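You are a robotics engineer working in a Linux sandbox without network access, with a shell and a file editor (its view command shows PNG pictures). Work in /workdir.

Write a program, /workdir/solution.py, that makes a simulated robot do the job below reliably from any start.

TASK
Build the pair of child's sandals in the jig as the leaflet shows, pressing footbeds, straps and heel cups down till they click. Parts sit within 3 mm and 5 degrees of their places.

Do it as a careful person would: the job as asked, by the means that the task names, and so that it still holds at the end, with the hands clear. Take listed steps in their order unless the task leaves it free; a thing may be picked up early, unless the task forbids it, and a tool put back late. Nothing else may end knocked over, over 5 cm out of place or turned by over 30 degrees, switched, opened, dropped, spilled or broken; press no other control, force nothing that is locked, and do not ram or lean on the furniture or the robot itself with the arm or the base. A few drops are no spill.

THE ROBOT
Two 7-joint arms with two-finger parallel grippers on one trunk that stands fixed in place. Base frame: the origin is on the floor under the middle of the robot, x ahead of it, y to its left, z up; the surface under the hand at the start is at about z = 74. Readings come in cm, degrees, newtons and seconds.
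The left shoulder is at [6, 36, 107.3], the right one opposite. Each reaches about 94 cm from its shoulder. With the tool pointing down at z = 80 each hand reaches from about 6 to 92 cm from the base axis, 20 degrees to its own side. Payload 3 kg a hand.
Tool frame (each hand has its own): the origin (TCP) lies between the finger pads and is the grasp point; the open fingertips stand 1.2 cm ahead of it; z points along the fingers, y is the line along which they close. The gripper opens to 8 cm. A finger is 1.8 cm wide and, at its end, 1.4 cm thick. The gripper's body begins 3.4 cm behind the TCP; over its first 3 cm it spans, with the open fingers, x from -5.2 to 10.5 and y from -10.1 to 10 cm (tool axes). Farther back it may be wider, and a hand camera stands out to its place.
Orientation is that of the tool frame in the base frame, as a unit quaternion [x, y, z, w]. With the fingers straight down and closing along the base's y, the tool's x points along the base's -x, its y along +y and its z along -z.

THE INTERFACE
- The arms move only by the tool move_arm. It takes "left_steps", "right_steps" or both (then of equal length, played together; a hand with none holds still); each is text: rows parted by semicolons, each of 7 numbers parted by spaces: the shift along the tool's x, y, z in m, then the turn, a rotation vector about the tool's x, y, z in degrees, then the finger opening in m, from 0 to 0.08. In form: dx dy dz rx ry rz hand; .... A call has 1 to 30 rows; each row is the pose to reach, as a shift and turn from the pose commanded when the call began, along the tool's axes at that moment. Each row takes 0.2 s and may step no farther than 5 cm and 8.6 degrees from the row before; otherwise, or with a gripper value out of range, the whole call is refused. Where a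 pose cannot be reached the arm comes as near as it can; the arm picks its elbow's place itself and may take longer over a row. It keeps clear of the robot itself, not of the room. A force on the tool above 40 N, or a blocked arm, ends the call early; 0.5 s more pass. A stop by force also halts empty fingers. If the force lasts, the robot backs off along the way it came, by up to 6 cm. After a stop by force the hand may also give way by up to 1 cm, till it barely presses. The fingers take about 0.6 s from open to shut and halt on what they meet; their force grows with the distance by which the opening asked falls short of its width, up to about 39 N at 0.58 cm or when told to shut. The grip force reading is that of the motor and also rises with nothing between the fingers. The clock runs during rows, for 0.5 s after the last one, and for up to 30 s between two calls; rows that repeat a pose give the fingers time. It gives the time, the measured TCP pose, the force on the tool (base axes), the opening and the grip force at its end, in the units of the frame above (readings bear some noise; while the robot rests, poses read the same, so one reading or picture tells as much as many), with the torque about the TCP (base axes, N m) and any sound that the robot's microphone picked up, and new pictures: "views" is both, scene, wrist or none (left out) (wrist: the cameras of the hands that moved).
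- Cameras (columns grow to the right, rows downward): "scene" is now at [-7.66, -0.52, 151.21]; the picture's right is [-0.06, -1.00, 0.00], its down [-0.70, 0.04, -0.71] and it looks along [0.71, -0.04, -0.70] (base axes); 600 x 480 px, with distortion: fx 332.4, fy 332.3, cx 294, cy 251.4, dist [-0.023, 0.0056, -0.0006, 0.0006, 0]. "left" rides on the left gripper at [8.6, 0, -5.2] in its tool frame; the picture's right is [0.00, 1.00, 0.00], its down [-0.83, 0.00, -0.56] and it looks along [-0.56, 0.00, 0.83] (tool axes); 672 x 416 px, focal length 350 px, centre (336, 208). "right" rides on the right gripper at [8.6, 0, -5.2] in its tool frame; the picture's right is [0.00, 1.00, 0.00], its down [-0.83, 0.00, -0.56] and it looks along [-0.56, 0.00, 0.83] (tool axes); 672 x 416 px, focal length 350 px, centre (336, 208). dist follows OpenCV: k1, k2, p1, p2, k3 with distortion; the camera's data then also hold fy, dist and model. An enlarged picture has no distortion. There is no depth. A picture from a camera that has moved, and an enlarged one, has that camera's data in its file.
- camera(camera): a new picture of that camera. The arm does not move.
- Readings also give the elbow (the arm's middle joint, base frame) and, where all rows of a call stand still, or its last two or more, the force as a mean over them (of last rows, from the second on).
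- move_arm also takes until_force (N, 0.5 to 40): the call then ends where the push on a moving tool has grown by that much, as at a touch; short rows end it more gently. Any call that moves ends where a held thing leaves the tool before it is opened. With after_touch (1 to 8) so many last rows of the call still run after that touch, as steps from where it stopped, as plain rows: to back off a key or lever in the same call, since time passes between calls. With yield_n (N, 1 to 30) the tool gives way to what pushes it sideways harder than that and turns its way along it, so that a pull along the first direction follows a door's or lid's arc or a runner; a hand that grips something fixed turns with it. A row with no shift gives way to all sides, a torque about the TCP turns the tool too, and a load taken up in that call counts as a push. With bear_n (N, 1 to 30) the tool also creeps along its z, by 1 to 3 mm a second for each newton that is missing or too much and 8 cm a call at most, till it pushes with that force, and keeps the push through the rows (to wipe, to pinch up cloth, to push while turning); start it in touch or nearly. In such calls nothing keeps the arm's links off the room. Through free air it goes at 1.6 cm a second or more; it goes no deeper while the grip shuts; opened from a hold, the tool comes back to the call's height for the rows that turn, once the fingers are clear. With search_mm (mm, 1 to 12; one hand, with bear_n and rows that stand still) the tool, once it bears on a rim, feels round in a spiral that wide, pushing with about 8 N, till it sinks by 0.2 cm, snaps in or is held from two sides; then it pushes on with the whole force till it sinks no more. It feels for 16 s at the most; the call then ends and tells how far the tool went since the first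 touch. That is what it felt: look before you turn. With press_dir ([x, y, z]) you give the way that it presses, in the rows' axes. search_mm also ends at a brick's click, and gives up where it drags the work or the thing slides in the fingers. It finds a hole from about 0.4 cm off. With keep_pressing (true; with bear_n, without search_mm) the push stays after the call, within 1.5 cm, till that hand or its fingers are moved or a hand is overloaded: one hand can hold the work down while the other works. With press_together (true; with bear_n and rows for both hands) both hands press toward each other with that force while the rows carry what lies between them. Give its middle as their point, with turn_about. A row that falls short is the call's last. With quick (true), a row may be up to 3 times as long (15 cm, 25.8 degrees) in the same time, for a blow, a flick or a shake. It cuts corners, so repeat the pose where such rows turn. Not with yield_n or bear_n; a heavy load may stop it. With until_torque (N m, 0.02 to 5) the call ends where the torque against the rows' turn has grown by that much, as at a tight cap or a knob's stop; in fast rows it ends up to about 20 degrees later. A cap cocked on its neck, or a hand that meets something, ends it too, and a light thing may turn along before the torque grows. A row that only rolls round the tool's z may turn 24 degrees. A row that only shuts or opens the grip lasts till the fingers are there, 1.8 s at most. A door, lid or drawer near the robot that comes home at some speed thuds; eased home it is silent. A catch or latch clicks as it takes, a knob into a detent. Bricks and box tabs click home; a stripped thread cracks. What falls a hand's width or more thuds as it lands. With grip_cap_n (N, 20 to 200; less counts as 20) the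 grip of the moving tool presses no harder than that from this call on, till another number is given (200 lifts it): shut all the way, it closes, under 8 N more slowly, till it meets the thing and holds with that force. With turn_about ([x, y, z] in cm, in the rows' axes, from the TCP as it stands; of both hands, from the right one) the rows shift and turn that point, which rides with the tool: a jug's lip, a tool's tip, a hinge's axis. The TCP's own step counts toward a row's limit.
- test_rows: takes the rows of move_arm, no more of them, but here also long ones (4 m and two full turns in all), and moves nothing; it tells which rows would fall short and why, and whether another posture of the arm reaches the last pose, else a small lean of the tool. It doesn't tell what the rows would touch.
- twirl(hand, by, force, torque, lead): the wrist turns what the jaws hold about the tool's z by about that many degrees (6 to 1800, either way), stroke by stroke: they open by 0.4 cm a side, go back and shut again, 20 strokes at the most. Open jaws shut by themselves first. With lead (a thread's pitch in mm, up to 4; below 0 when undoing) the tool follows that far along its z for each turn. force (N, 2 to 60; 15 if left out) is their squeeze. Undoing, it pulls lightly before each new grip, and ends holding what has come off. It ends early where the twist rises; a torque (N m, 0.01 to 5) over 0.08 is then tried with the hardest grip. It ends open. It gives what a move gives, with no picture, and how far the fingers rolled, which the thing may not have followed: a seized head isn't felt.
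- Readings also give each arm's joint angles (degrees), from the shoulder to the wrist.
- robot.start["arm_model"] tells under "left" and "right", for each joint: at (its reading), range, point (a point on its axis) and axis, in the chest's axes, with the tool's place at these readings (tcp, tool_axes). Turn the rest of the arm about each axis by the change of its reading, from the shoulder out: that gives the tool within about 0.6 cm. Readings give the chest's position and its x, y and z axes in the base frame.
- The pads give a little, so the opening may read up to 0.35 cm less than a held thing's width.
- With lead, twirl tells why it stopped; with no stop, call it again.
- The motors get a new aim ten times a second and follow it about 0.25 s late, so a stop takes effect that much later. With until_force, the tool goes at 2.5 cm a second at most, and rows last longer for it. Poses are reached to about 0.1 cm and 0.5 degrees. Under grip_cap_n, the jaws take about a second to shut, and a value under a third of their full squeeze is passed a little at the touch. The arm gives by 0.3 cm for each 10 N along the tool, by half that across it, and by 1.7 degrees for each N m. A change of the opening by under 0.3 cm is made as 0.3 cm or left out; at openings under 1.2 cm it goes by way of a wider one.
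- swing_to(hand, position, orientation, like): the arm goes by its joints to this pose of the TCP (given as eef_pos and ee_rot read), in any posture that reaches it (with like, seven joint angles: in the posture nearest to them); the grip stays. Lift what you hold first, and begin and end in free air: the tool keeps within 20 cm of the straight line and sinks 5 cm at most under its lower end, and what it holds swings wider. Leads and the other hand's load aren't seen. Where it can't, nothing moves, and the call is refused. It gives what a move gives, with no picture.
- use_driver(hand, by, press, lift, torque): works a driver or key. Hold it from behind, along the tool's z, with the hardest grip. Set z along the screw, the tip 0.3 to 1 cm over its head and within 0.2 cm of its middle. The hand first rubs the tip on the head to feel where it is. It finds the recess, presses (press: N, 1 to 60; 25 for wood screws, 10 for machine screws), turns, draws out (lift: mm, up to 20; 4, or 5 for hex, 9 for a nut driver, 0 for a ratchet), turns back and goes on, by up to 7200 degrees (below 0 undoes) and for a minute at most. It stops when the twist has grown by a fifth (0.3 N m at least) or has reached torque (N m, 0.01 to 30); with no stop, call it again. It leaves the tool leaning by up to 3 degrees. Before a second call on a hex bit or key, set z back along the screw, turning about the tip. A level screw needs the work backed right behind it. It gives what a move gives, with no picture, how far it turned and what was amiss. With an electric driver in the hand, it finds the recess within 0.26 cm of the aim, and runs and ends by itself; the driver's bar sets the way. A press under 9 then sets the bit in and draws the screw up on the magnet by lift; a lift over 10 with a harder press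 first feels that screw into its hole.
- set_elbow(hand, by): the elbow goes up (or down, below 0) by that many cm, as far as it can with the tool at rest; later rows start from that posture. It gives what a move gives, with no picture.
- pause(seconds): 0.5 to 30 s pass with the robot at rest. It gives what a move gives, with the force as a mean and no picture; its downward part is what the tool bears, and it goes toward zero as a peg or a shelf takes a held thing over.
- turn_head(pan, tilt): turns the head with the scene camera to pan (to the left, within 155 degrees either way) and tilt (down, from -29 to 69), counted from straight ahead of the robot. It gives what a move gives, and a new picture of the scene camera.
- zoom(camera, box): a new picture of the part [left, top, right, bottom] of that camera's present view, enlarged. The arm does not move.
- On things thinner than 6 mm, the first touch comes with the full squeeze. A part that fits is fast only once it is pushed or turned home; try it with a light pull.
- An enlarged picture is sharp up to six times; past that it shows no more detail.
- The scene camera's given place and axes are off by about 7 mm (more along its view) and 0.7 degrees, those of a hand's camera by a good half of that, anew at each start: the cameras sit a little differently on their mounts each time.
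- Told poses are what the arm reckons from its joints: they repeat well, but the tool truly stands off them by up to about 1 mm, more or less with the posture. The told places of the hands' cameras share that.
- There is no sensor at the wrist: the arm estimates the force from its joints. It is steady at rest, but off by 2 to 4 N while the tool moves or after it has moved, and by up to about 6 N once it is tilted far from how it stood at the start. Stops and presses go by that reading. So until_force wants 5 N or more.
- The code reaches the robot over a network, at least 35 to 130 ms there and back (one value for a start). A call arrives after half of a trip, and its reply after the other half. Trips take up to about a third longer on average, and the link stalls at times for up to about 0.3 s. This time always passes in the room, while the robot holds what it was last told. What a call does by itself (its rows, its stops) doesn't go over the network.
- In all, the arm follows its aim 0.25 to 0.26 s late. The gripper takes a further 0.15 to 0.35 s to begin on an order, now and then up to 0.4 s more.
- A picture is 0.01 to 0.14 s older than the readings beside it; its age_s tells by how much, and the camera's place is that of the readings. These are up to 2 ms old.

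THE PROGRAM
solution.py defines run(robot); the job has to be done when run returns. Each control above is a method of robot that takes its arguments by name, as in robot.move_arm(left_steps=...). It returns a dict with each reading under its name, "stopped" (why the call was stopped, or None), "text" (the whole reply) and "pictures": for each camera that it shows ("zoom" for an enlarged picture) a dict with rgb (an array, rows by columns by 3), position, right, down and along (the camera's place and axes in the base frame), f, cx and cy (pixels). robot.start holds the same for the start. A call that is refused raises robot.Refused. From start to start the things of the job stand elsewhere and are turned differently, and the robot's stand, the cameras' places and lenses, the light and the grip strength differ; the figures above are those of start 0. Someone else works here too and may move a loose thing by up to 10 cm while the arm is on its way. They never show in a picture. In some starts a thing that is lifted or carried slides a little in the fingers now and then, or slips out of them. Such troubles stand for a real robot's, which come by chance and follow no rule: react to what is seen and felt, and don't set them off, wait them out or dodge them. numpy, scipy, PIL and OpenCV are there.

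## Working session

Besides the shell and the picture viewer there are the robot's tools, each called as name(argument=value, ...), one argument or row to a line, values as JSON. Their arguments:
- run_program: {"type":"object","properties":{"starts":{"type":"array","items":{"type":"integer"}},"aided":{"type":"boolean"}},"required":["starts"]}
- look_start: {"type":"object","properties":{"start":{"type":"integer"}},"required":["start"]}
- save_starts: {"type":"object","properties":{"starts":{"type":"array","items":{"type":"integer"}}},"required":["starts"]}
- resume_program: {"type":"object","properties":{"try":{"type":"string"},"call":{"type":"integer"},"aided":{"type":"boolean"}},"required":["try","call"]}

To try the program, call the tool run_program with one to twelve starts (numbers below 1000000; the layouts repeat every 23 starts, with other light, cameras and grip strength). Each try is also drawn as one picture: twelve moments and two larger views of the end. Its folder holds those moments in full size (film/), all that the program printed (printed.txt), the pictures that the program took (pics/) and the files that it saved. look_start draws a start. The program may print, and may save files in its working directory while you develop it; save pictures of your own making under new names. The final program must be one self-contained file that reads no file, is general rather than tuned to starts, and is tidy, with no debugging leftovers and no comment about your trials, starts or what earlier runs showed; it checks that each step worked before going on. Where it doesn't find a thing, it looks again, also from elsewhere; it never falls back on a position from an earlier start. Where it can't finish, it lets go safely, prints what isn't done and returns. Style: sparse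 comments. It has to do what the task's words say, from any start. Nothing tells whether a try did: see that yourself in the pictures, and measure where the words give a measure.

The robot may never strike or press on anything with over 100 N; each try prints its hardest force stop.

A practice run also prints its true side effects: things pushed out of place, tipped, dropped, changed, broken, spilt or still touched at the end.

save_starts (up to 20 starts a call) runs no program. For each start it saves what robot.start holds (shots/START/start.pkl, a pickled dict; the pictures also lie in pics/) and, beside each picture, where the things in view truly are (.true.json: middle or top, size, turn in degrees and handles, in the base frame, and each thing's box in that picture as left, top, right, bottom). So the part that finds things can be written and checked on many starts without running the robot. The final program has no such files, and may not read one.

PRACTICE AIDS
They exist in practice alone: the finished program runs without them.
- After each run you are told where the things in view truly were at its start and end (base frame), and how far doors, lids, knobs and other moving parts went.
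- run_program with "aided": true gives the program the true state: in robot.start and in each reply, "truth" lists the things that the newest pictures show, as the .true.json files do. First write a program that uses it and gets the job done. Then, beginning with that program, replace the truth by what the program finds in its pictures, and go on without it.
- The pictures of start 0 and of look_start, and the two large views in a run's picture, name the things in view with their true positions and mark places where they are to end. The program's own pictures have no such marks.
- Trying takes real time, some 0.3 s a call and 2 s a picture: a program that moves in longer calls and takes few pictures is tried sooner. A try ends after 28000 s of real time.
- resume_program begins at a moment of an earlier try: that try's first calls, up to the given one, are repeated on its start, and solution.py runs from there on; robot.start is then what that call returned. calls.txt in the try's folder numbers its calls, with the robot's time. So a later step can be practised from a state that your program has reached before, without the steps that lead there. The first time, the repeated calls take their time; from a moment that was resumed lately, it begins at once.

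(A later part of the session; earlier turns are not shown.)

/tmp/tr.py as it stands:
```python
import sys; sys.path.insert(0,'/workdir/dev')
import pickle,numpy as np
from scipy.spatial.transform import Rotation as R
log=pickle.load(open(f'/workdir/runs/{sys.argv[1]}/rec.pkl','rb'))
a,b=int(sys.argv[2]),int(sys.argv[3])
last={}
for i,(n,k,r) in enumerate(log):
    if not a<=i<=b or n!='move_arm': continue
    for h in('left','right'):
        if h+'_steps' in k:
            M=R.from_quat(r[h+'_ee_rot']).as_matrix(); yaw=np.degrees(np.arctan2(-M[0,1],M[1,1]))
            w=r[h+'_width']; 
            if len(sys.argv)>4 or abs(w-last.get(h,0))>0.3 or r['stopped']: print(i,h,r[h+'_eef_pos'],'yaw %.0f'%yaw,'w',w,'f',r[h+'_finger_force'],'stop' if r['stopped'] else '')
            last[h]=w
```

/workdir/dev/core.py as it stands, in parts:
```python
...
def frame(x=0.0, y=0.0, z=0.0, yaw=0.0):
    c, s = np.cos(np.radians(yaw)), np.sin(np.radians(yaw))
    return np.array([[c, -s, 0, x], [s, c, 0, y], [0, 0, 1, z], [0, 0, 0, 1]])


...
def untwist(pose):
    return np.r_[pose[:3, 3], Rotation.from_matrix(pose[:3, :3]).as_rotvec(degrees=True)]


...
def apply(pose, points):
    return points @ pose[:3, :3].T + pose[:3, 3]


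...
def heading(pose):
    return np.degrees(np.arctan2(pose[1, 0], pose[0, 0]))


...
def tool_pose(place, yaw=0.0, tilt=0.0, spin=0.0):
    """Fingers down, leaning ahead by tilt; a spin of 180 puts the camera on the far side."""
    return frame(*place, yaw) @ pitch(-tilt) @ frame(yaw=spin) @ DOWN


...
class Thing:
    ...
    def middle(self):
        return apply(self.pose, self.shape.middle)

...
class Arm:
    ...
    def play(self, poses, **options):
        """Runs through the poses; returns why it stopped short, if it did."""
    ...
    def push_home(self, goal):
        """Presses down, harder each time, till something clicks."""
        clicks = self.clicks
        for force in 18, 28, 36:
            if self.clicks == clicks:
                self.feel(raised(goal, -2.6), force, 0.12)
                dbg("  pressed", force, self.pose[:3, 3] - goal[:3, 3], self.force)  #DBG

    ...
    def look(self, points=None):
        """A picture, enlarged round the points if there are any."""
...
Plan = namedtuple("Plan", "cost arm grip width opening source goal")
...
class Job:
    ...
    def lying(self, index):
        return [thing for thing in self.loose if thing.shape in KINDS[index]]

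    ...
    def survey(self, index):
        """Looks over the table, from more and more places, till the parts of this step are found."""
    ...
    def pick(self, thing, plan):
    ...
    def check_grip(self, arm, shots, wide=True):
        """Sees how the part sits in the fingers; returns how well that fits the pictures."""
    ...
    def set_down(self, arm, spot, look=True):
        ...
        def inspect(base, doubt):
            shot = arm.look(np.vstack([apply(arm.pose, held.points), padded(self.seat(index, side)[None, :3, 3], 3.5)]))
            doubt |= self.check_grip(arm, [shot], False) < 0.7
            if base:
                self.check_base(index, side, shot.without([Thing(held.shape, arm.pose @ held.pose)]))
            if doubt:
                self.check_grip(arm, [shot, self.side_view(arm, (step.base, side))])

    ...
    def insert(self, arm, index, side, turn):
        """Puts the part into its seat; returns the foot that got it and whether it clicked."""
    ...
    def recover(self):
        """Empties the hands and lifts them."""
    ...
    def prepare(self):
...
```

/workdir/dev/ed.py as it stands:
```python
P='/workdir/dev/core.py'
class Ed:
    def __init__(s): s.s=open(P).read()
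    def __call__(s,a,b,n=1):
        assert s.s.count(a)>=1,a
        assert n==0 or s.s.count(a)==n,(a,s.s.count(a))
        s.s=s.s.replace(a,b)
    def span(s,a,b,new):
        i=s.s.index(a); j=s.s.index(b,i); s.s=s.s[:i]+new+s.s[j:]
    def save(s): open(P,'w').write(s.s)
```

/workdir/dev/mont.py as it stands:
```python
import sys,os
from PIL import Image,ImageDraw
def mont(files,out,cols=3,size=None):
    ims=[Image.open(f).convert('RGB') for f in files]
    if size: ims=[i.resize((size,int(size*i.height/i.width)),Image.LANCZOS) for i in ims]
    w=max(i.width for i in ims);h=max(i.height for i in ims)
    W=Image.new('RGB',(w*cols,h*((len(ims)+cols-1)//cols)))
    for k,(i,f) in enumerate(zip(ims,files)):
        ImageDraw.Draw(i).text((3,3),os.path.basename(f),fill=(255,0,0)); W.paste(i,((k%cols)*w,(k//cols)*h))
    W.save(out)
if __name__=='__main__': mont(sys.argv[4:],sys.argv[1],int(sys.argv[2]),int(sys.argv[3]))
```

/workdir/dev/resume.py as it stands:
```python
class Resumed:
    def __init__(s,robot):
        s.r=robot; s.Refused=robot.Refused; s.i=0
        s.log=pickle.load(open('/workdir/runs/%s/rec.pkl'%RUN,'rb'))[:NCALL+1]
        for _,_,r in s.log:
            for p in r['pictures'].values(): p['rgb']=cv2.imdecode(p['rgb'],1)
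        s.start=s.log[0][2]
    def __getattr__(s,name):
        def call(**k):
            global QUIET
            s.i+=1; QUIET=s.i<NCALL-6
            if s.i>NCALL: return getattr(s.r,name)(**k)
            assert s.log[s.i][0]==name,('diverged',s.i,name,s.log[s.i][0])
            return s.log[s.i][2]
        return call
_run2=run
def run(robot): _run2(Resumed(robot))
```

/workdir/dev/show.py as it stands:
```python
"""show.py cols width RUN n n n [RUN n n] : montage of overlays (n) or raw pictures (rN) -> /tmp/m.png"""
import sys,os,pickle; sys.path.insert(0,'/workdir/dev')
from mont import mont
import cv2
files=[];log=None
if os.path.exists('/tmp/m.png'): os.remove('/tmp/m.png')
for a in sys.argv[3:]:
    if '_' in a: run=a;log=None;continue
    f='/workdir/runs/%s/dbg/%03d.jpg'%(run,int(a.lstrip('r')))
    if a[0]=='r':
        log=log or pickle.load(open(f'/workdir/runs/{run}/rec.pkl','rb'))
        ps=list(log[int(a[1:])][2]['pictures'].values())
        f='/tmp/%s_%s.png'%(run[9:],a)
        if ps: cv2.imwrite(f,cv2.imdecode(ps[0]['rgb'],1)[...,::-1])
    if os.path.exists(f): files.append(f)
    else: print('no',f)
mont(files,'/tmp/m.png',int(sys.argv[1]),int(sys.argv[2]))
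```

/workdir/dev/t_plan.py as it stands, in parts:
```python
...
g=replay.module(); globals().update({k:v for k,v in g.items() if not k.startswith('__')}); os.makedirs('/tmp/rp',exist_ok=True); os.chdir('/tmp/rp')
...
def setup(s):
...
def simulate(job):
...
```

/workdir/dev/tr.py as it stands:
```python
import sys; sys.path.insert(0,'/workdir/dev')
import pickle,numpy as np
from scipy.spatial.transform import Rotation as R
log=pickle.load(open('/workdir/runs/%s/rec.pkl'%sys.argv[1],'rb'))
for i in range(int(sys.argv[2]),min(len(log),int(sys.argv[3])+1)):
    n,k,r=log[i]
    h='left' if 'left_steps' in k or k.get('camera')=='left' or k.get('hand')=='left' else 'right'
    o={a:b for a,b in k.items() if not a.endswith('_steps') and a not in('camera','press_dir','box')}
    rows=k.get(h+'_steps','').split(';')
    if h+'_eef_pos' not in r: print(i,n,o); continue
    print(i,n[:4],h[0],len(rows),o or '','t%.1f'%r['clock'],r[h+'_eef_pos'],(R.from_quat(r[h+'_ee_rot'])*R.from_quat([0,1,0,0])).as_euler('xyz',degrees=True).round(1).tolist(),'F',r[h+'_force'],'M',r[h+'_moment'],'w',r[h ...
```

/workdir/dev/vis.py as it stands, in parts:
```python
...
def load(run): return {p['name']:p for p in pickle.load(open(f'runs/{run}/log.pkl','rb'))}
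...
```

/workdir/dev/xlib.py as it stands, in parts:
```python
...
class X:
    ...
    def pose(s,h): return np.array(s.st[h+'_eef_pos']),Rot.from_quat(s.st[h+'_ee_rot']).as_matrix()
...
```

```bash
cd /workdir && sed -n '/PLAN toe/,$p' runs/016_start1/log.txt | grep -vE "base |^ +\[|^pick" | sed 's/, / /g' | cut -c1-120; sed -n '/PLAN instep/,/PLAN heel/p' runs/016_start2/log.txt | grep -vE "base |^ +\[|^pick" | sed 's/, / /g' | cut -c1-120; N=$(sed -n '/PLAN instep/,/PLAN heel/p' runs/016_start1/log.txt | awk '/grip [12]/{print $NF}' | head -8); python3 dev/show.py 4 380 016_start1 $N
```

```text
PLAN toe strap -1 1.91 False left [0.05 2.44 10.0 -0.0] 6.62 179
  gripped [-0.03 0.03 -0.13 0.06 -0.06 0.16] 1.0 3.43 0.0
  grip 1 [0.0 0.01 0.02 0.06 -0.04 0.05] 0.99 11.47 3.43 -0.0 191
PLAN toe strap 1 4.06 True left [0.08 2.49 15.0 0.0] 6.62 195
  gripped [0.0 0.01 0.01 -0.06 -0.02 -0.25] 0.89 3.43 0.01
  grip 1 [0.02 0.01 0.02 -0.02 0.02 0.12] 0.84 16.6 5.11 0.0 206
  side 36 [-0.04 -0.13 0.08 0.01 -0.0 0.02] 0.94
  grip 2 [-0.03 0.01 0.02 0.29 0.16 -0.07] 0.95 23.4 5.11 0.01 209
  grip 1 [-0.02 -0.01 -0.02 -0.09 -0.01 0.06] 0.84 16.45 5.15 0.0 211
  side 38 [-0.06 -0.13 0.09 0.0 -0.0 0.01] 0.93
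  grip 2 [0.01 -0.01 -0.01 -0.23 0.0 -0.03] 0.93 22.93 5.15 0.0 214
  in [-0.01 -0.09 0.16 -0.03 -0.01 -0.03] [0.3 1.0 1.6]
  pressed 18 [-0.03 -0.08 0.07] [-0.4 -0.2 1.7]
sits toe strap 1 [-0.02 0.01 0.02 0.49 0.65 0.13] 0.91
PLAN toe strap -1 0.78 True right [0.0 2.3 0.0 180.0] 6.62 222
  gripped [0.12 -0.02 -0.02 -0.11 0.09 0.05] 0.99 3.43 0.0
  grip 1 [-0.01 0.01 -0.03 0.03 -0.08 -0.09] 1.0 11.78 5.11 0.01 236
  side 34 [-0.05 0.04 0.05 -0.03 0.02 0.08] 0.86
  grip 2 [0.01 0.0 -0.01 -0.06 -0.08 0.0] 0.92 20.71 5.11 0.01 239
  grip 1 [0.0 0.02 0.01 0.05 -0.02 -0.15] 0.99 12.33 5.15 0.0 241
  side 34 [-0.07 0.03 0.03 -0.03 0.02 0.06] 0.84
  grip 2 [-0.02 -0.0 0.01 -0.15 0.04 0.04] 0.92 22.09 5.15 0.01 243
  in [0.02 0.02 0.21 -0.22 -0.06 0.14] [0.0 1.8 0.6]
  pressed 18 [-0.01 0.09 0.2] [0.1 2.6 2.0]
  pressed 28 [-0.02 0.09 0.07] [-1.8 1.6 2.6]
sits toe strap -1 [-0.03 -0.0 0.05 -0.21 0.55 -0.03] 0.95
PLAN instep strap 1 12.54 True right [-0.48 3.07 25.0 180.0] 6.13 252
  gripped [0.05 0.02 0.08 -0.13 0.25 0.02] 0.98 2.11 0.01
  grip 1 [0.02 -0.01 0.02 0.0 0.26 0.32] 0.62 8.7 4.37 0.04 263
  side 40 [-0.08 0.11 0.11 -0.01 0.02 0.03] 0.9
  grip 2 [0.28 0.0 0.22 0.39 -6.29 -0.02] 0.98 19.7 4.37 0.05 266
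  grip 1 [0.01 -0.02 -0.02 0.01 0.29 -0.24] 0.83 15.71 4.49 0.03 268
  side 36 [-0.08 0.12 0.12 0.0 0.02 0.04] 0.92
  grip 2 [-0.21 -0.0 0.14 0.02 3.46 0.42] 0.93 23.2 4.49 0.04 270
  in [0.0 0.02 0.22 -0.12 -0.01 -0.37] [1.9 1.4 2.2]
  pressed 18 [0.05 0.06 0.11] [1.8 0.2 1.3]
sits instep strap 1 [0.03 0.0 0.05 0.05 0.13 -0.16] 0.87
PLAN instep strap -1 5.8 True right [-0.1 2.59 20.0 180.0] 6.13 278
  gripped [0.04 0.03 -0.02 -0.13 -0.04 -0.31] 0.99 2.15 -0.0
  grip 1 [0.04 -0.0 0.02 0.07 0.02 -0.47] 0.78 6.34 4.25 0.05 289
  side 38 [-0.06 0.06 0.08 -0.02 0.01 0.02] 0.82
  grip 2 [0.11 0.03 -0.01 0.95 -4.13 1.01] 0.93 11.02 4.25 0.06 292
  grip 1 [0.01 -0.0 0.03 0.01 0.4 -0.63] 0.9 9.26 4.68 0.0 294
  side 36 [-0.03 0.02 0.05 -0.03 0.01 -0.0] 0.86
  grip 2 [-0.12 -0.02 0.04 -0.48 3.48 0.34] 0.98 16.11 4.68 0.01 296
  in [0.0 0.0 0.2 -0.06 0.15 -0.09] [0.1 -0.1 0.9]
  pressed 18 [0.01 0.03 0.19] [0.1 0.0 2.3]
  pressed 28 [-0.01 0.04 0.07] [-2.8 -0.4 4.5]
sits instep strap -1 [0.01 -0.01 0.06 -0.22 0.18 0.02] 0.9
PLAN heel cup 1 0.85 True right [0.1 2.5 0.0 180.0] 5.88 305
  gripped [0.13 0.03 0.03 0.12 -0.04 -0.55] 0.99 3.0 -0.02
  grip 1 [0.02 -0.01 0.02 -0.04 -0.43 0.13] 1.0 10.45 3.0 0.0 317
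  grip 1 [-0.01 0.01 -0.02 -0.03 -0.02 -0.0] 1.0 9.83 3.0 -0.0 319
SWAP heel cup
  grip 1 [-0.0 -0.01 -0.01 -0.05 0.06 -0.08] 1.0 13.21 4.49 -0.0 321
  grip 1 [-0.01 -0.02 -0.0 -0.02 -0.24 0.03] 1.0 12.28 4.49 -0.0 323
  in [0.03 -0.01 0.72 0.01 0.24 0.03] [0.2 1.1 0.5]
  SEARCHED [-0.01 -0.05 0.19 0.12 -0.1 0.03] [0.2 0.8 2.0]
  pressed 18 [0.04 0.06 0.22] [-1.3 0.9 3.3]
  pressed 28 [0.0 0.09 0.08] [-1.5 0.8 3.4]
sits heel cup -1 [-0.02 -0.0 0.12 -0.01 0.21 0.12] 0.94
PLAN heel cup 1 0.74 True right [0.1 2.5 0.0 180.0] 5.88 332
  gripped [0.22 0.03 -0.0 0.3 0.5 -0.12] 0.99 3.0 -0.02
  grip 1 [-0.01 -0.02 -0.01 0.01 0.03 -0.29] 0.99 11.95 4.49 -0.01 344
  grip 1 [0.01 0.0 0.0 -0.1 -0.17 0.06] 0.97 11.6 4.49 -0.0 346
  in [0.06 0.03 0.21 0.14 -0.22 -0.21] [0.3 0.4 -0.4]
  pressed 18 [0.07 0.06 0.11] [-1.4 0.1 0.9]
sits heel cup 1 [-0.02 0.0 0.12 0.06 0.23 0.08] 0.98
PLAN instep strap 1 3.01 True right [-0.05 2.49 10.0 180.0] 6.13 249
  gripped [0.08 -0.01 0.11 -0.06 0.24 0.06] 0.96 2.16 0.01
  grip 1 [0.05 0.02 0.06 0.04 0.29 -0.07] 0.93 9.82 4.58 -0.0 261
  side 36 [-0.07 0.14 0.06 0.0 0.01 0.03] 0.94
  grip 2 [-0.03 0.01 0.13 0.25 -1.71 0.66] 0.97 18.21 4.58 0.01 264
  grip 1 [-0.01 -0.0 -0.01 0.0 0.1 -0.72] 0.94 10.61 4.65 0.01 266
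  side 36 [-0.05 0.12 0.01 -0.0 0.01 0.01] 0.95
  grip 2 [-0.0 -0.01 0.01 -0.19 -0.09 0.13] 0.98 19.85 4.65 0.01 268
  in [0.01 0.02 0.2 -0.06 0.1 -0.09] [-0.9 -0.1 0.7]
  pressed 18 [0.04 0.04 0.19] [-2.4 -0.9 2.5]
  pressed 28 [0.02 0.03 0.04] [-2.1 -1.3 3.2]
sits instep strap 1 [-0.01 0.02 0.07 0.57 0.34 -0.07] 0.95
PLAN instep strap -1 2.93 True right [0.08 2.54 15.0 0.0] 6.13 277
  gripped [-0.05 0.04 0.03 0.02 0.04 -0.04] 0.94 2.16 0.0
  grip 1 [0.02 -0.02 0.02 0.05 -0.04 -0.44] 0.9 7.49 4.28 0.04 288
  side 36 [-0.06 0.08 -0.01 -0.01 -0.0 -0.05] 0.83
  grip 2 [0.03 0.03 0.14 0.49 -5.0 0.97] 0.96 12.86 4.28 0.06 291
  grip 1 [0.01 0.0 -0.0 -0.03 0.32 -0.79] 0.87 8.98 4.67 0.01 293
  side 36 [-0.05 0.09 -0.0 -0.01 0.01 -0.04] 0.9
  grip 2 [-0.03 -0.02 0.03 -0.57 1.08 0.04] 0.98 17.31 4.67 0.01 295
  in [0.07 0.04 0.19 0.13 0.13 0.21] [-1.7 -0.6 -0.2]
  pressed 18 [0.05 0.01 0.07] [-1.7 -1.3 -0.8]
sits instep strap -1 [-0.01 0.01 0.06 0.39 0.34 -0.13] 0.94
PLAN heel cup 1 0.71 True right [0.1 2.5 0.0 180.0] 5.88 303
```

View /tmp/m.png

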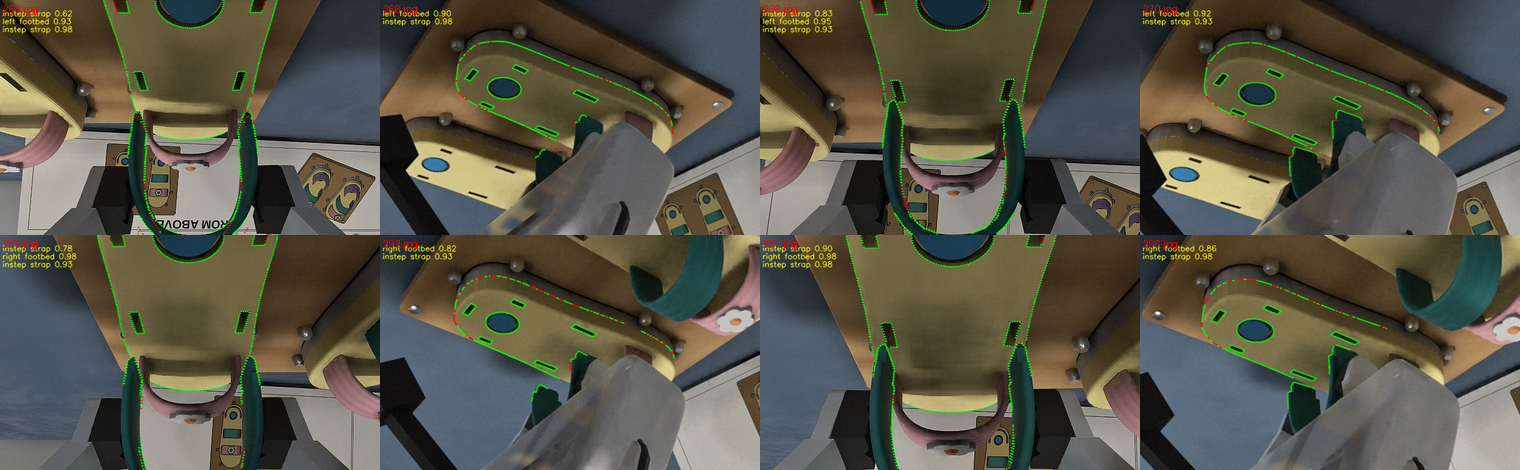

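```bash
cd /workdir && cat > dev/x_cup.py <<'E'
CAP=700
def _build(self):
    self.prepare()
    arm=self.arms[1]; res={}
    for rep in range(5):
      for cap,station,tip in ((200,0.1,1.3),(20,0.1,1.3),(200,-0.4,1.3),(20,-0.4,1.3),(200,0.1,0.85),(20,0.1,1.9)):
        thing=min(self.lying(5),key=lambda t:t.middle[0])
        grip=tool_pose((station,0,tip+0.9),0,0,0)@frame(z=-0.3)
        plan=Plan(0,arm,grip,4.48,5.88,thing.pose,frame(66,-46,self.floor,rep*7-14))
        arm.play([arm.aim],grip_cap_n=cap)
        try:
            self.pick(thing,plan)
            self.check_grip(arm,[arm.look(apply(arm.pose,arm.held.points))])
            res.setdefault((cap,station,tip),[]).append(np.r_[untwist(arm.held.pose@grip)[[0,2,4,5]],arm.width].round(1).tolist())
            self.set_down(arm,plan.goal,look=False)
        except self.troubles as t:
            print('TROUBLE',cap,station,tip,t); self.recover(); self.survey(5)
    for k,v in res.items(): print(k,v)
Job.build=_build
Job.undone=lambda s:[]
E
python3 dev/build.py dev/x_cup.py
```

```text
(no output)
```

run_program(
  starts=[1],
)

```text
start 1: the program ran to its end; ended at 679 s after 523 calls; force stops 1, the hardest at 40 N; side effects: none; picture: runs/017_start1/film.png
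truly, at the start (base frame, cm): white left-foot outsole middle [70.6, 20.2, 74.8], turned -80.0 degrees; blue heel pad middle [81.4, 28.5, 74.8], turned -78.0 degrees; white right-foot outsole middle [69.2, 9.4, 74.8], turned -87.0 degrees; blue heel pad middle [68.7, 31.3, 74.8], turned -66.0 degrees; yellow left-foot footbed middle [70.3, -24.0, 74.6], turned -88.0 degrees; pink toe strap middle [82.5, 18.0, 75.9], turned -87.0 degrees; teal instep strap middle [87.0, -25.0, 76.4], turned -104.0 degrees; purple heel cup middle [70.2, -46.9, 75.7], turned -99.0 degrees; yellow right-foot footbed middle [69.4, -35.2, 74.6], turned -77.0 degrees; pink toe strap middle [80.5, 8.4, 75.9], turned -98.0 degrees; teal instep strap middle [89.0, -34.4, 76.4], turned -93.0 degrees; purple heel cup middle [76.5, -46.0, 75.7], turned -121.0 degrees; door lever middle [37.6, 60.7, 102.1], turned to -0.0 degrees (shut 0.0, open 40.0)
truly, at the end (base frame, cm): white left-foot outsole middle [70.6, 20.2, 74.8], turned -80.0 degrees; blue heel pad middle [81.4, 28.5, 74.8], turned -78.0 degrees; white right-foot outsole middle [69.2, 9.4, 74.8], turned -87.0 degrees; blue heel pad middle [68.7, 31.3, 74.8], turned -66.0 degrees; yellow left-foot footbed middle [70.3, -24.0, 74.6], turned -88.0 degrees; pink toe strap middle [82.5, 18.0, 75.9], turned -87.0 degrees; teal instep strap middle [87.0, -25.0, 76.4], turned -104.0 degrees; purple heel cup middle [65.2, -46.2, 75.7], turned -76.0 degrees; yellow right-foot footbed middle [69.4, -35.2, 74.6], turned -77.0 degrees; pink toe strap middle [80.5, 8.4, 75.9], turned -98.0 degrees; teal instep strap middle [89.0, -34.4, 76.4], turned -93.0 degrees; purple heel cup middle [76.5, -46.0, 75.7], turned -121.0 degrees; door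 lever middle [37.6, 60.7, 102.1], turned to -0.0 degrees (shut 0.0, open 40.0)
truly, parts that move: door lever turns from 0 (shut) to 40 (open) degrees: -0 at the start, -0 to -0 on the way, -0 at the end
SLID heel cup [0.0, 0.0, -0.1, 2.2, -1.0, 1.1] 0.77 0.99 179
(200, 0.1, 1.3) [[1.1, 0.1, 0.5, -0.9, 3.0], [0.1, 0.0, -0.6, 0.2, 3.0], [0.1, 0.0, -0.0, -0.4, 3.0], [0.9, -0.0, -1.2, 1.6, 3.0], [0.3, 0.1, -0.3, 0.7, 3.0]]
(20, 0.1, 1.3) [[0.1, 0.0, -0.1, -1.4, 3.2], [0.2, 0.1, 0.3, -0.3, 3.2], [0.4, 0.1, -1.2, -1.1, 3.2], [0.2, 0.0, -0.2, -0.1, 3.2], [0.3, -0.0, -0.2, -0.5, 3.2]]
(200, -0.4, 1.3) [[0.1, -0.0, -0.5, -0.4, 3.0], [0.1, 0.0, -1.4, -0.3, 3.0], [0.1, 0.0, -0.3, -0.4, 3.0], [-0.0, -0.1, 4.6, 1.0, 3.0], [0.2, 0.0, 3.8, 0.7, 3.0]]
(20, -0.4, 1.3) [[0.1, -0.0, 0.1, -0.5, 3.2], [0.1, -0.1, -0.4, -0.4, 3.2], [0.0, 0.1, 0.0, -0.4, 3.2], [0.1, 0.0, -0.3, -0.4, 3.2], [0.1, 0.1, 0.1, -0.3, 3.2]]
(200, 0.1, 0.85) [[0.5, -0.0, 0.5, -0.4, 3.0], [0.1, -0.0, 1.1, -0.7, 3.0], [0.1, 0.0, 0.0, -0.1, 3.0], [0.2, 0.0, -0.2, -0.0, 3.0], [0.2, 0.2, -0.2, 0.1, 3.0]]
(20, 0.1, 1.9) [[0.0, 0.1, 0.2, -0.3, 3.2], [0.0, -0.0, -0.2, -1.0, 3.2], [0.1, -0.1, 0.2, -0.3, 3.2], [0.1, 0.0, -0.2, -0.4, 3.2], [0.0, 0.0, -0.4, -0.5, 3.2]]
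cpu 31 calls 523
```

```bash
cd /workdir && awk '/^pick/{n++} /passed its limit/{print "pick no",n,"variant",(n-1)%6,$0}' runs/017_start1/log.txt | cut -c1-200
python3 - <<'E'
import sys; sys.path.insert(0,'/workdir/dev')
from ed import Ed
e=Ed()
e("(1.3, 1.7, 2.15, 0.6), (0.1, -0.4, -0.8)),","(1.5, 1.9, 1.1, 0.6), (-0.3, 0.1, -0.8)),")
e('''            if not self.play([self.aim] * 3):
''','''            if not self.play([self.aim] * 3, grip_cap_n=force):
''')
e("    def grip(self, opening):","    def grip(self, opening, force=20):")
e('''                if step.presses:
                    arm.push_home(tool)
''','''                if step.presses:
                    arm.grip(0, 200)
                    arm.push_home(tool)
''')
e('''        def inspect(base, doubt):
''','''        def inspect(base, doubt):
            arm.steady()
''')
e('''    def look(self, points=None):''','''    def steady(self):
        """Waits till the foam between the fingers has stopped giving."""
        for _ in range(6):
            width = self.width
            self.play([self.aim] * 2)
            if abs(self.width - width) < 0.04:
                break

    def look(self, points=None):''')
e.save()
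E
python3 dev/build.py; OVER=0 python3 - <<'E'
import sys; sys.path.insert(0,'/workdir/dev')
import t_plan as T,numpy as np
T.g['dbg']=lambda *a:None
for s in (18,9):
    job=T.setup(s); job.room=(job.jig.pose[1,3]-61,56)
    print([(t.middle.round(1),round(T.heading(t.pose))) for t in job.lying(5)],T.simulate(job)[-3:])
E
```

```text
pick no 29 variant 4      [496] stops so far: 1, the hardest at 40 N | stopped in row 3 (right hand): the force on the tool passed its limit at 40 N (the readings are from after the stop); the command
[(array([ 62.1, -51.5,  75.7]), -14), (array([ 76.9, -54.5,  75.7]), 20)] ['inR1', 'cuR1', 'cuR1']
[(array([ 62.7, -52.9,  75.7]), -12), (array([ 68.9, -52.4,  75.7]), -41)] ['inR1', 'cuR1', 'cuR1']
```

run_program(
  starts=[3,4,5,6],
)

```text
start 3: the program ran to its end; ended at 573 s after 358 calls; force stops 0; side effects: none; picture: runs/018_start3/film.png
truly, at the start (base frame, cm): white left-foot outsole middle [67.1, 31.2, 74.8], turned -93.0 degrees; blue heel pad middle [58.2, 41.0, 74.8], turned -55.0 degrees; white right-foot outsole middle [65.7, 18.1, 74.8], turned -85.0 degrees; blue heel pad middle [80.5, 43.1, 74.8], turned -85.0 degrees; yellow left-foot footbed middle [72.6, -13.3, 74.6], turned -89.0 degrees; pink toe strap middle [80.1, 35.0, 75.9], turned -83.0 degrees; teal instep strap middle [86.5, -11.5, 76.4], turned -78.0 degrees; purple heel cup middle [66.3, -36.5, 75.7], turned -95.0 degrees; yellow right-foot footbed middle [69.8, -24.9, 74.6], turned -72.0 degrees; pink toe strap middle [77.9, 22.8, 75.9], turned -96.0 degrees; teal instep strap middle [87.9, -24.5, 76.4], turned -79.0 degrees; purple heel cup middle [83.2, -32.8, 75.7], turned -77.0 degrees; door lever middle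 [30.6, 67.0, 102.1], turned to -0.0 degrees (shut 0.0, open 40.0)
truly, at the end (base frame, cm): white left-foot outsole middle [74.0, 8.5, 75.6], turned -84.0 degrees; white right-foot outsole middle [75.1, -2.0, 75.6], turned -83.0 degrees; blue heel pad middle [68.8, 7.9, 76.2], turned -121.0 degrees; yellow left-foot footbed middle [74.0, 8.5, 76.4], turned -84.0 degrees; pink toe strap middle [77.6, 8.8, 78.1], turned -84.0 degrees; teal instep strap middle [73.4, 8.4, 78.6], turned -84.0 degrees; purple heel cup middle [67.9, 7.8, 77.9], turned -84.0 degrees; yellow right-foot footbed middle [75.1, -2.0, 76.4], turned -83.0 degrees; pink toe strap middle [78.7, -1.6, 78.1], turned -83.0 degrees; teal instep strap middle [74.5, -2.1, 78.6], turned -83.0 degrees; purple heel cup middle [69.1, -2.7, 77.9], turned -83.0 degrees; door lever middle [30.6, 67.0, 102.1], turned to -0.0 degrees (shut 0.0, open 40.0)
truly, parts that move: door lever turns from 0 (shut) to 40 (open) degrees: -0 at the start, -0 to -0 on the way, -0 at the end
  SEARCHED [-0.1, 0.2, 0.1, -0.3, -1.0, -0.9] [1.4, 0.6, 1.9]
SWAP heel cup
  SEARCHED [0.0, -0.1, 0.2, 1.0, -1.3, 0.5] [-0.7, 2.0, 1.0]
cpu 18 calls 358

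start 4: the program ran to its end; ended at 481 s after 298 calls; force stops 1, the hardest at 41 N; side effects: sd instep left is still touched; picture: runs/018_start4/film.png
truly, at the start (base frame, cm): white left-foot outsole middle [66.1, 23.6, 74.8], turned -92.0 degrees; blue heel pad middle [62.0, 32.4, 74.8], turned -99.0 degrees; white right-foot outsole middle [64.1, 11.9, 74.8], turned -62.0 degrees; blue heel pad middle [80.8, 34.5, 74.8], turned -114.0 degrees; yellow left-foot footbed middle [67.3, -21.7, 74.6], turned -101.0 degrees; pink toe strap middle [78.5, 26.7, 75.9], turned -61.0 degrees; teal instep strap middle [80.4, -21.9, 76.4], turned -83.0 degrees; purple heel cup middle [68.9, -43.8, 75.7], turned -97.0 degrees; yellow right-foot footbed middle [67.1, -32.2, 74.6], turned -94.0 degrees; pink toe strap middle [81.2, 12.9, 75.9], turned -115.0 degrees; teal instep strap middle [79.5, -30.0, 76.4], turned -73.0 degrees; purple heel cup middle [75.7, -45.4, 75.7], turned -95.0 degrees; door lever middle [38.1, 61.8, 102.1], turned to -0.0 degrees (shut 0.0, open 40.0)
truly, at the end (base frame, cm): white left-foot outsole middle [75.0, -1.0, 75.6], turned -90.0 degrees; blue heel pad middle [69.8, -11.6, 76.2], turned -83.0 degrees; white right-foot outsole middle [75.0, -11.6, 75.6], turned -89.0 degrees; blue heel pad middle [69.8, -1.1, 76.2], turned -148.0 degrees; yellow left-foot footbed middle [75.0, -1.0, 76.4], turned -90.0 degrees; pink toe strap middle [78.6, -1.1, 78.1], turned -90.0 degrees; teal instep strap middle [68.9, -2.3, 80.7], turned -19.0 degrees; purple heel cup middle [68.9, -43.8, 75.7], turned -97.0 degrees; yellow right-foot footbed middle [75.0, -11.6, 76.4], turned -90.0 degrees; pink toe strap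 middle [78.6, -11.5, 78.1], turned 90.0 degrees; teal instep strap middle [79.5, -30.0, 76.4], turned -73.0 degrees; purple heel cup middle [75.7, -45.4, 75.7], turned -95.0 degrees; sandal leaflet middle [99.1, 2.3, 87.3], turned -82.0 degrees
truly, parts that move: door lever turns from 0 (shut) to 40 (open) degrees: -0 at the start, -0 to -0 on the way, -0 at the end
SWAP instep strap
TROUBLE the right hand fell short 294
Stopped: the right hand fell short
Stopped: the right hand fell short
Not done: the instep strap of the left sandal
Not done: the instep strap of the right sandal
Not done: the heel cup of the left sandal
Not done: the heel cup of the right sandal
cpu 19 calls 298

start 5: the program ran to its end; ended at 751 s after 427 calls; force stops 0; side effects: none; picture: runs/018_start5/film.png
truly, at the start (base frame, cm): white left-foot outsole middle [69.7, 24.9, 74.8], turned -91.0 degrees; blue heel pad middle [56.3, 27.6, 74.8], turned -104.0 degrees; white right-foot outsole middle [66.4, 14.7, 74.8], turned -102.0 degrees; blue heel pad middle [61.5, 32.0, 74.8], turned -60.0 degrees; yellow left-foot footbed middle [68.1, -21.3, 74.6], turned -85.0 degrees; pink toe strap middle [82.6, 21.5, 75.9], turned -97.0 degrees; teal instep strap middle [81.6, -19.7, 76.4], turned -91.0 degrees; purple heel cup middle [66.7, -44.5, 75.7], turned -111.0 degrees; yellow right-foot footbed middle [67.8, -33.7, 74.6], turned -92.0 degrees; pink toe strap middle [83.0, 11.9, 75.9], turned -75.0 degrees; teal instep strap middle [80.5, -36.2, 76.4], turned -113.0 degrees; purple heel cup middle [87.3, -37.4, 75.7], turned -56.0 degrees; door lever middle [36.6, 62.9, 102.1], turned to -0.0 degrees (shut 0.0, open 40.0)
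truly, at the end (base frame, cm): white left-foot outsole middle [73.8, 0.3, 75.6], turned -90.0 degrees; blue heel pad middle [68.7, -10.3, 76.2], turned -100.0 degrees; white right-foot outsole middle [73.9, -10.2, 75.6], turned -90.0 degrees; blue heel pad middle [68.7, 0.2, 76.2], turned -88.0 degrees; yellow left-foot footbed middle [73.8, 0.3, 76.4], turned -90.0 degrees; pink toe strap middle [77.4, 0.2, 78.1], turned -90.0 degrees; teal instep strap middle [73.2, 0.2, 78.6], turned -90.0 degrees; purple heel cup middle [67.7, 0.2, 77.9], turned -90.0 degrees; yellow right-foot footbed middle [73.9, -10.2, 76.4], turned -90.0 degrees; pink toe strap middle [77.5, -10.2, 78.1], turned -89.0 degrees; teal instep strap middle [73.3, -10.2, 78.6], turned -90.0 degrees; purple heel cup middle [67.8, -10.2, 77.9], turned -89.0 degrees; door lever middle [36.6, 62.9, 102.1], turned to -0.0 degrees (shut 0.0, open 40.0)
truly, parts that move: door lever turns from 0 (shut) to 40 (open) degrees: -0 at the start, -0 to -0 on the way, -0 at the end
TROUBLE the left outsole does not lie as it seemed to 45
EXAMINED left outsole [74.0, 29.4, 74.5] 3 left outsole [74.2, 29.4, 74.0, -0.0, -0.2, 0.7] 0.99 54
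  SEARCHED [-0.2, 0.0, 0.0, -0.2, -0.5, 0.3] [-1.6, 1.1, 1.5]
TROUBLE the right hand was stopped: stopped in row 30 (right hand): the held t 330
SWAP heel cup
TROUBLE the heel cup is not where it was 369
EXAMINED heel cup [58.5, -1.8, 75.6] 3 heel cup [60.6, -1.7, 76.3, -167.9, -89.5, 169.1] 0.97 381
RIGHTING 90.48 0.0 False
cpu 30 calls 427

start 6: the program ran to its end; ended at 665 s after 403 calls; force stops 0; side effects: none; picture: runs/018_start6/film.png
truly, at the start (base frame, cm): white left-foot outsole middle [64.6, 25.6, 74.8], turned -82.0 degrees; blue heel pad middle [77.4, 35.8, 74.8], turned -86.0 degrees; white right-foot outsole middle [64.9, 14.8, 74.8], turned -70.0 degrees; blue heel pad middle [82.6, 33.3, 74.8], turned -114.0 degrees; yellow left-foot footbed middle [65.2, -18.1, 74.6], turned -74.0 degrees; pink toe strap middle [88.2, 18.8, 75.9], turned -112.0 degrees; teal instep strap middle [83.0, -22.4, 76.4], turned -99.0 degrees; purple heel cup middle [59.7, -41.2, 75.7], turned -77.0 degrees; yellow right-foot footbed middle [69.4, -31.7, 74.6], turned -89.0 degrees; pink toe strap middle [78.3, 21.7, 75.9], turned -85.0 degrees; teal instep strap middle [82.0, -30.2, 76.4], turned -76.0 degrees; purple heel cup middle [83.2, -38.4, 75.7], turned -122.0 degrees; door lever middle [33.4, 63.9, 102.1], turned to -0.0 degrees (shut 0.0, open 40.0)
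truly, at the end (base frame, cm): white left-foot outsole middle [73.5, 3.0, 75.6], turned -87.0 degrees; blue heel pad middle [68.3, 2.6, 76.2], turned -115.0 degrees; white right-foot outsole middle [74.2, -7.4, 75.6], turned -86.0 degrees; yellow left-foot footbed middle [73.5, 3.0, 76.4], turned -87.0 degrees; pink toe strap middle [77.1, 3.1, 78.1], turned -87.0 degrees; teal instep strap middle [72.9, 2.9, 78.6], turned -87.0 degrees; purple heel cup middle [67.4, 2.6, 77.9], turned -87.0 degrees; yellow right-foot footbed middle [74.2, -7.4, 76.4], turned -86.0 degrees; pink toe strap middle [77.7, -7.1, 78.1], turned 94.0 degrees; teal instep strap middle [73.6, -7.4, 78.6], turned -86.0 degrees; purple heel cup middle [68.1, -7.8, 77.9], turned -87.0 degrees; door lever middle [33.4, 63.9, 102.1], turned to -0.0 degrees (shut 0.0, open 40.0)
truly, parts that move: door lever turns from 0 (shut) to 40 (open) degrees: -0 at the start, -0 to -0 on the way, -0 at the end
TROUBLE the heel pad does not lie as it seemed to 90
EXAMINED heel pad [77.4, 35.8, 74.8] 0 98
SWAP toe strap
TROUBLE the toe strap has to change hands 215
  SEARCHED [-0.2, -0.1, 0.1, 0.6, -0.9, -0.4] [11.1, 4.3, 6.9]
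SWAP heel cup
  SEARCHED [-0.0, -0.1, -0.0, 1.2, -1.5, 0.0] [0.7, 1.7, 1.9]
cpu 20 calls 403
```

```bash
cd /workdir; grep -n "passed its limit" runs/018_start4/log.txt | cut -c1-60; sed -n '/PLAN instep/,$p' runs/018_start4/log.txt | grep -v "stops so far: 1, the hardest at 41 N$" | sed 's/, / /g' | cut -c1-160; python3 dev/tr.py 018_start4 281 298 | cut -c1-200; python3 - <<'E'
import pickle
log=pickle.load(open('/workdir/runs/018_start4/rec.pkl','rb'))
for i in (293,294): print(log[i][2]['text'])
E
```

```text
74:     [152] heard: snap | stops so far: 1, the hardest at 
PLAN instep strap 1 9.91 True right [0.0 3.3 0.0 -0.0] 6.06 263
pick instep strap right [80.41 -21.89 74.01 -0.0 0.09 6.87] 0.96
  gripped [-0.01 0.01 0.03 0.06 -0.24 -0.02] 0.99 2.13 0.01
  grip 1 [0.0 0.05 -0.0 -0.01 -0.01 -0.02] 0.26 3.21 3.29 0.0 276
  base left footbed [-0.0 0.0 -0.06 -0.01 -0.06 -0.07] 1.0
  side 36 [-0.07 0.17 0.08 -0.0 0.03 0.08] 0.88
  grip 2 [-0.15 0.07 -0.09 -0.24 5.86 -1.04] 0.34 7.17 3.29 0.01 280
  grip 1 [-0.01 0.04 -0.02 -0.04 -0.03 0.4] 0.4 4.1 3.33 0.02 283
  base left footbed [-0.02 -0.01 -0.07 -0.0 -0.05 -0.01] 1.0
  side 36 [-0.03 0.14 0.03 0.03 0.01 0.06] 0.88
  grip 2 [-0.04 0.04 -0.03 -0.37 0.16 0.57] 0.38 7.0 3.33 0.03 285
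SWAP instep strap
  grip 1 [0.0 -0.02 -0.0 -0.02 -0.04 -0.65] 0.32 3.35 3.33 0.02 289
  base right footbed [0.03 -0.01 -0.05 -0.01 -0.05 0.02] 1.0
  side 36 [-0.05 0.14 0.05 -0.02 0.01 -0.02] 0.87
  grip 2 [-0.03 -0.01 -0.06 -0.24 2.67 -0.49] 0.38 7.25 3.33 0.02 293
short [74.25 -11.04 81.58 -179.74 8.72 178.87] [74.24 -11.63 80.9 -179.26 8.45 178.79]
TROUBLE the right hand fell short 294
short [74.26 -11.61 82.86 -179.28 8.5 178.9] [74.25 -11.04 83.58 -179.74 8.72 178.87]
short [68.81 -2.27 82.52 -178.41 0.84 -108.79] [58.21 12.1 79.1 -179.26 8.45 -0.85]
281 move r 4  t451.5 [74.31, -1.11, 81.57] [-0.2, -5.7, -1.3] F [-0.5, -1.8, 6.9] M [-0.01, -0.06, 0.15] w 3.33 21.2  
282 move r 2  t452.5 [74.33, -1.11, 81.57] [-0.2, -6.0, -1.1] F [0.1, -1.6, 6.3] M [0.0, -0.1, 0.17] w 3.33 22.0  
283 zoom {}
284 move l 2  t453.6 [63.27, 14.83, 98.15] [-0.2, -25.2, -54.8] F [-1.1, -0.3, -1.3] M [-0.01, -0.25, -0.11] w 8.01 0.0  
285 zoom {}
286 move l 16  t458.3 [60.01, 39.01, 95.95] [-0.2, 0.2, -0.1] F [-0.5, -1.2, -1.4] M [0.18, -0.11, -0.07] w 8.01 0.1  
287 move r 9  t460.6 [74.23, -11.63, 82.1] [-0.5, -5.8, -1.1] F [0.8, 0.2, -1.4] M [0.02, -0.16, 0.15] w 3.33 21.8  
288 move r 2  t461.6 [74.23, -11.62, 82.1] [-0.5, -5.8, -1.1] F [0.7, 0.0, -1.5] M [0.04, -0.17, 0.15] w 3.33 21.6  
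289 zoom {}
290 set_ l 1 {'hand': 'left', 'by': 20} t462.6 [60.03, 39.01, 95.96] [-0.2, 0.1, -0.2] F [-0.6, -1.6, -1.3] M [0.17, -0.22, -0.13] w 8.01 0.0  
291 move l 16  t466.3 [60.09, 39.02, 95.98] [-0.2, -24.7, -55.0] F [-2.4, -1.9, -2.0] M [0.15, -0.43, -0.05] w 8.01 0.2  
292 move l 12  t469.3 [63.17, 4.34, 98.64] [0.0, -25.1, -54.9] F [-1.1, -0.4, -1.1] M [0.03, -0.27, -0.12] w 8.01 0.1  
293 zoom {}
294 move r 3  t471.7 [74.25, -11.04, 81.58] [-0.3, -8.7, -1.1] F [-4.0, 6.3, 11.6] M [0.18, -0.35, 0.1] w 4.17 19.6  
295 move r 3  t472.9 [74.26, -11.61, 82.86] [-0.7, -8.5, -1.1] F [1.5, -1.6, -1.3] M [0.18, -0.11, 0.15] w 4.17 19.7  
296 move r 3  t474.0 [74.26, -11.59, 84.78] [-0.7, -8.5, -1.1] F [-0.1, 0.5, -3.1] M [0.09, -0.34, 0.08] w 4.17 20.0  
297 move r 30  t479.3 [68.17, -2.59, 82.66] [-1.7, -0.7, 67.2] F [0.9, -0.3, -1.6] M [0.05, -0.01, 0.07] w 4.17 19.6  
298 move r 8  t480.7 [68.81, -2.27, 82.52] [-1.6, -0.8, 71.2] F [1.4, 0.8, -0.1] M [-0.07, -0.03, 0.01] w 4.17 19.9  
2.87 times; it has an f, cx and cy of its own
clock: 471.7
left_eef_pos: [63.14, 4.38, 98.67]
left_ee_rot: [0.45, 0.866, -0.101, 0.194]
left_force: [-1.3, -0.7, -1.4]
left_moment: [0.08, -0.28, -0.04]
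left_width: 8.01
left_finger_force: 0.2
left_joint angles: [41.9, 16.0, -13.7, 117.8, 32.7, 27.2, -52.2]
left_elbow: [19.52, 26.5, 135.5]
right_eef_pos: [74.25, -11.04, 81.58]
right_ee_rot: [0.01, 0.997, -0.003, 0.076]
right_force: [-4.0, 6.3, 11.6]
right_moment: [0.18, -0.35, 0.1]
right_width: 4.17
right_finger_force: 19.6
right_joint angles: [16.2, 46.9, 5.0, 89.5, -11.7, 36.2, 29.5]
right_elbow: [33.39, -27.31, 122.9]
right joints allow a turn about the tool's z of: [110.0, -260.0]
chest position: [-0.02, 0.03, 107.29]
chest axes: [[1.0, 0.0, 0.0004], [0.0, 1.0, -0.0002], [-0.0004, 0.0002, 1.0]]
head pan, tilt: [-1.3, 45.1]
stops so far: 1, the hardest at 41 N
```

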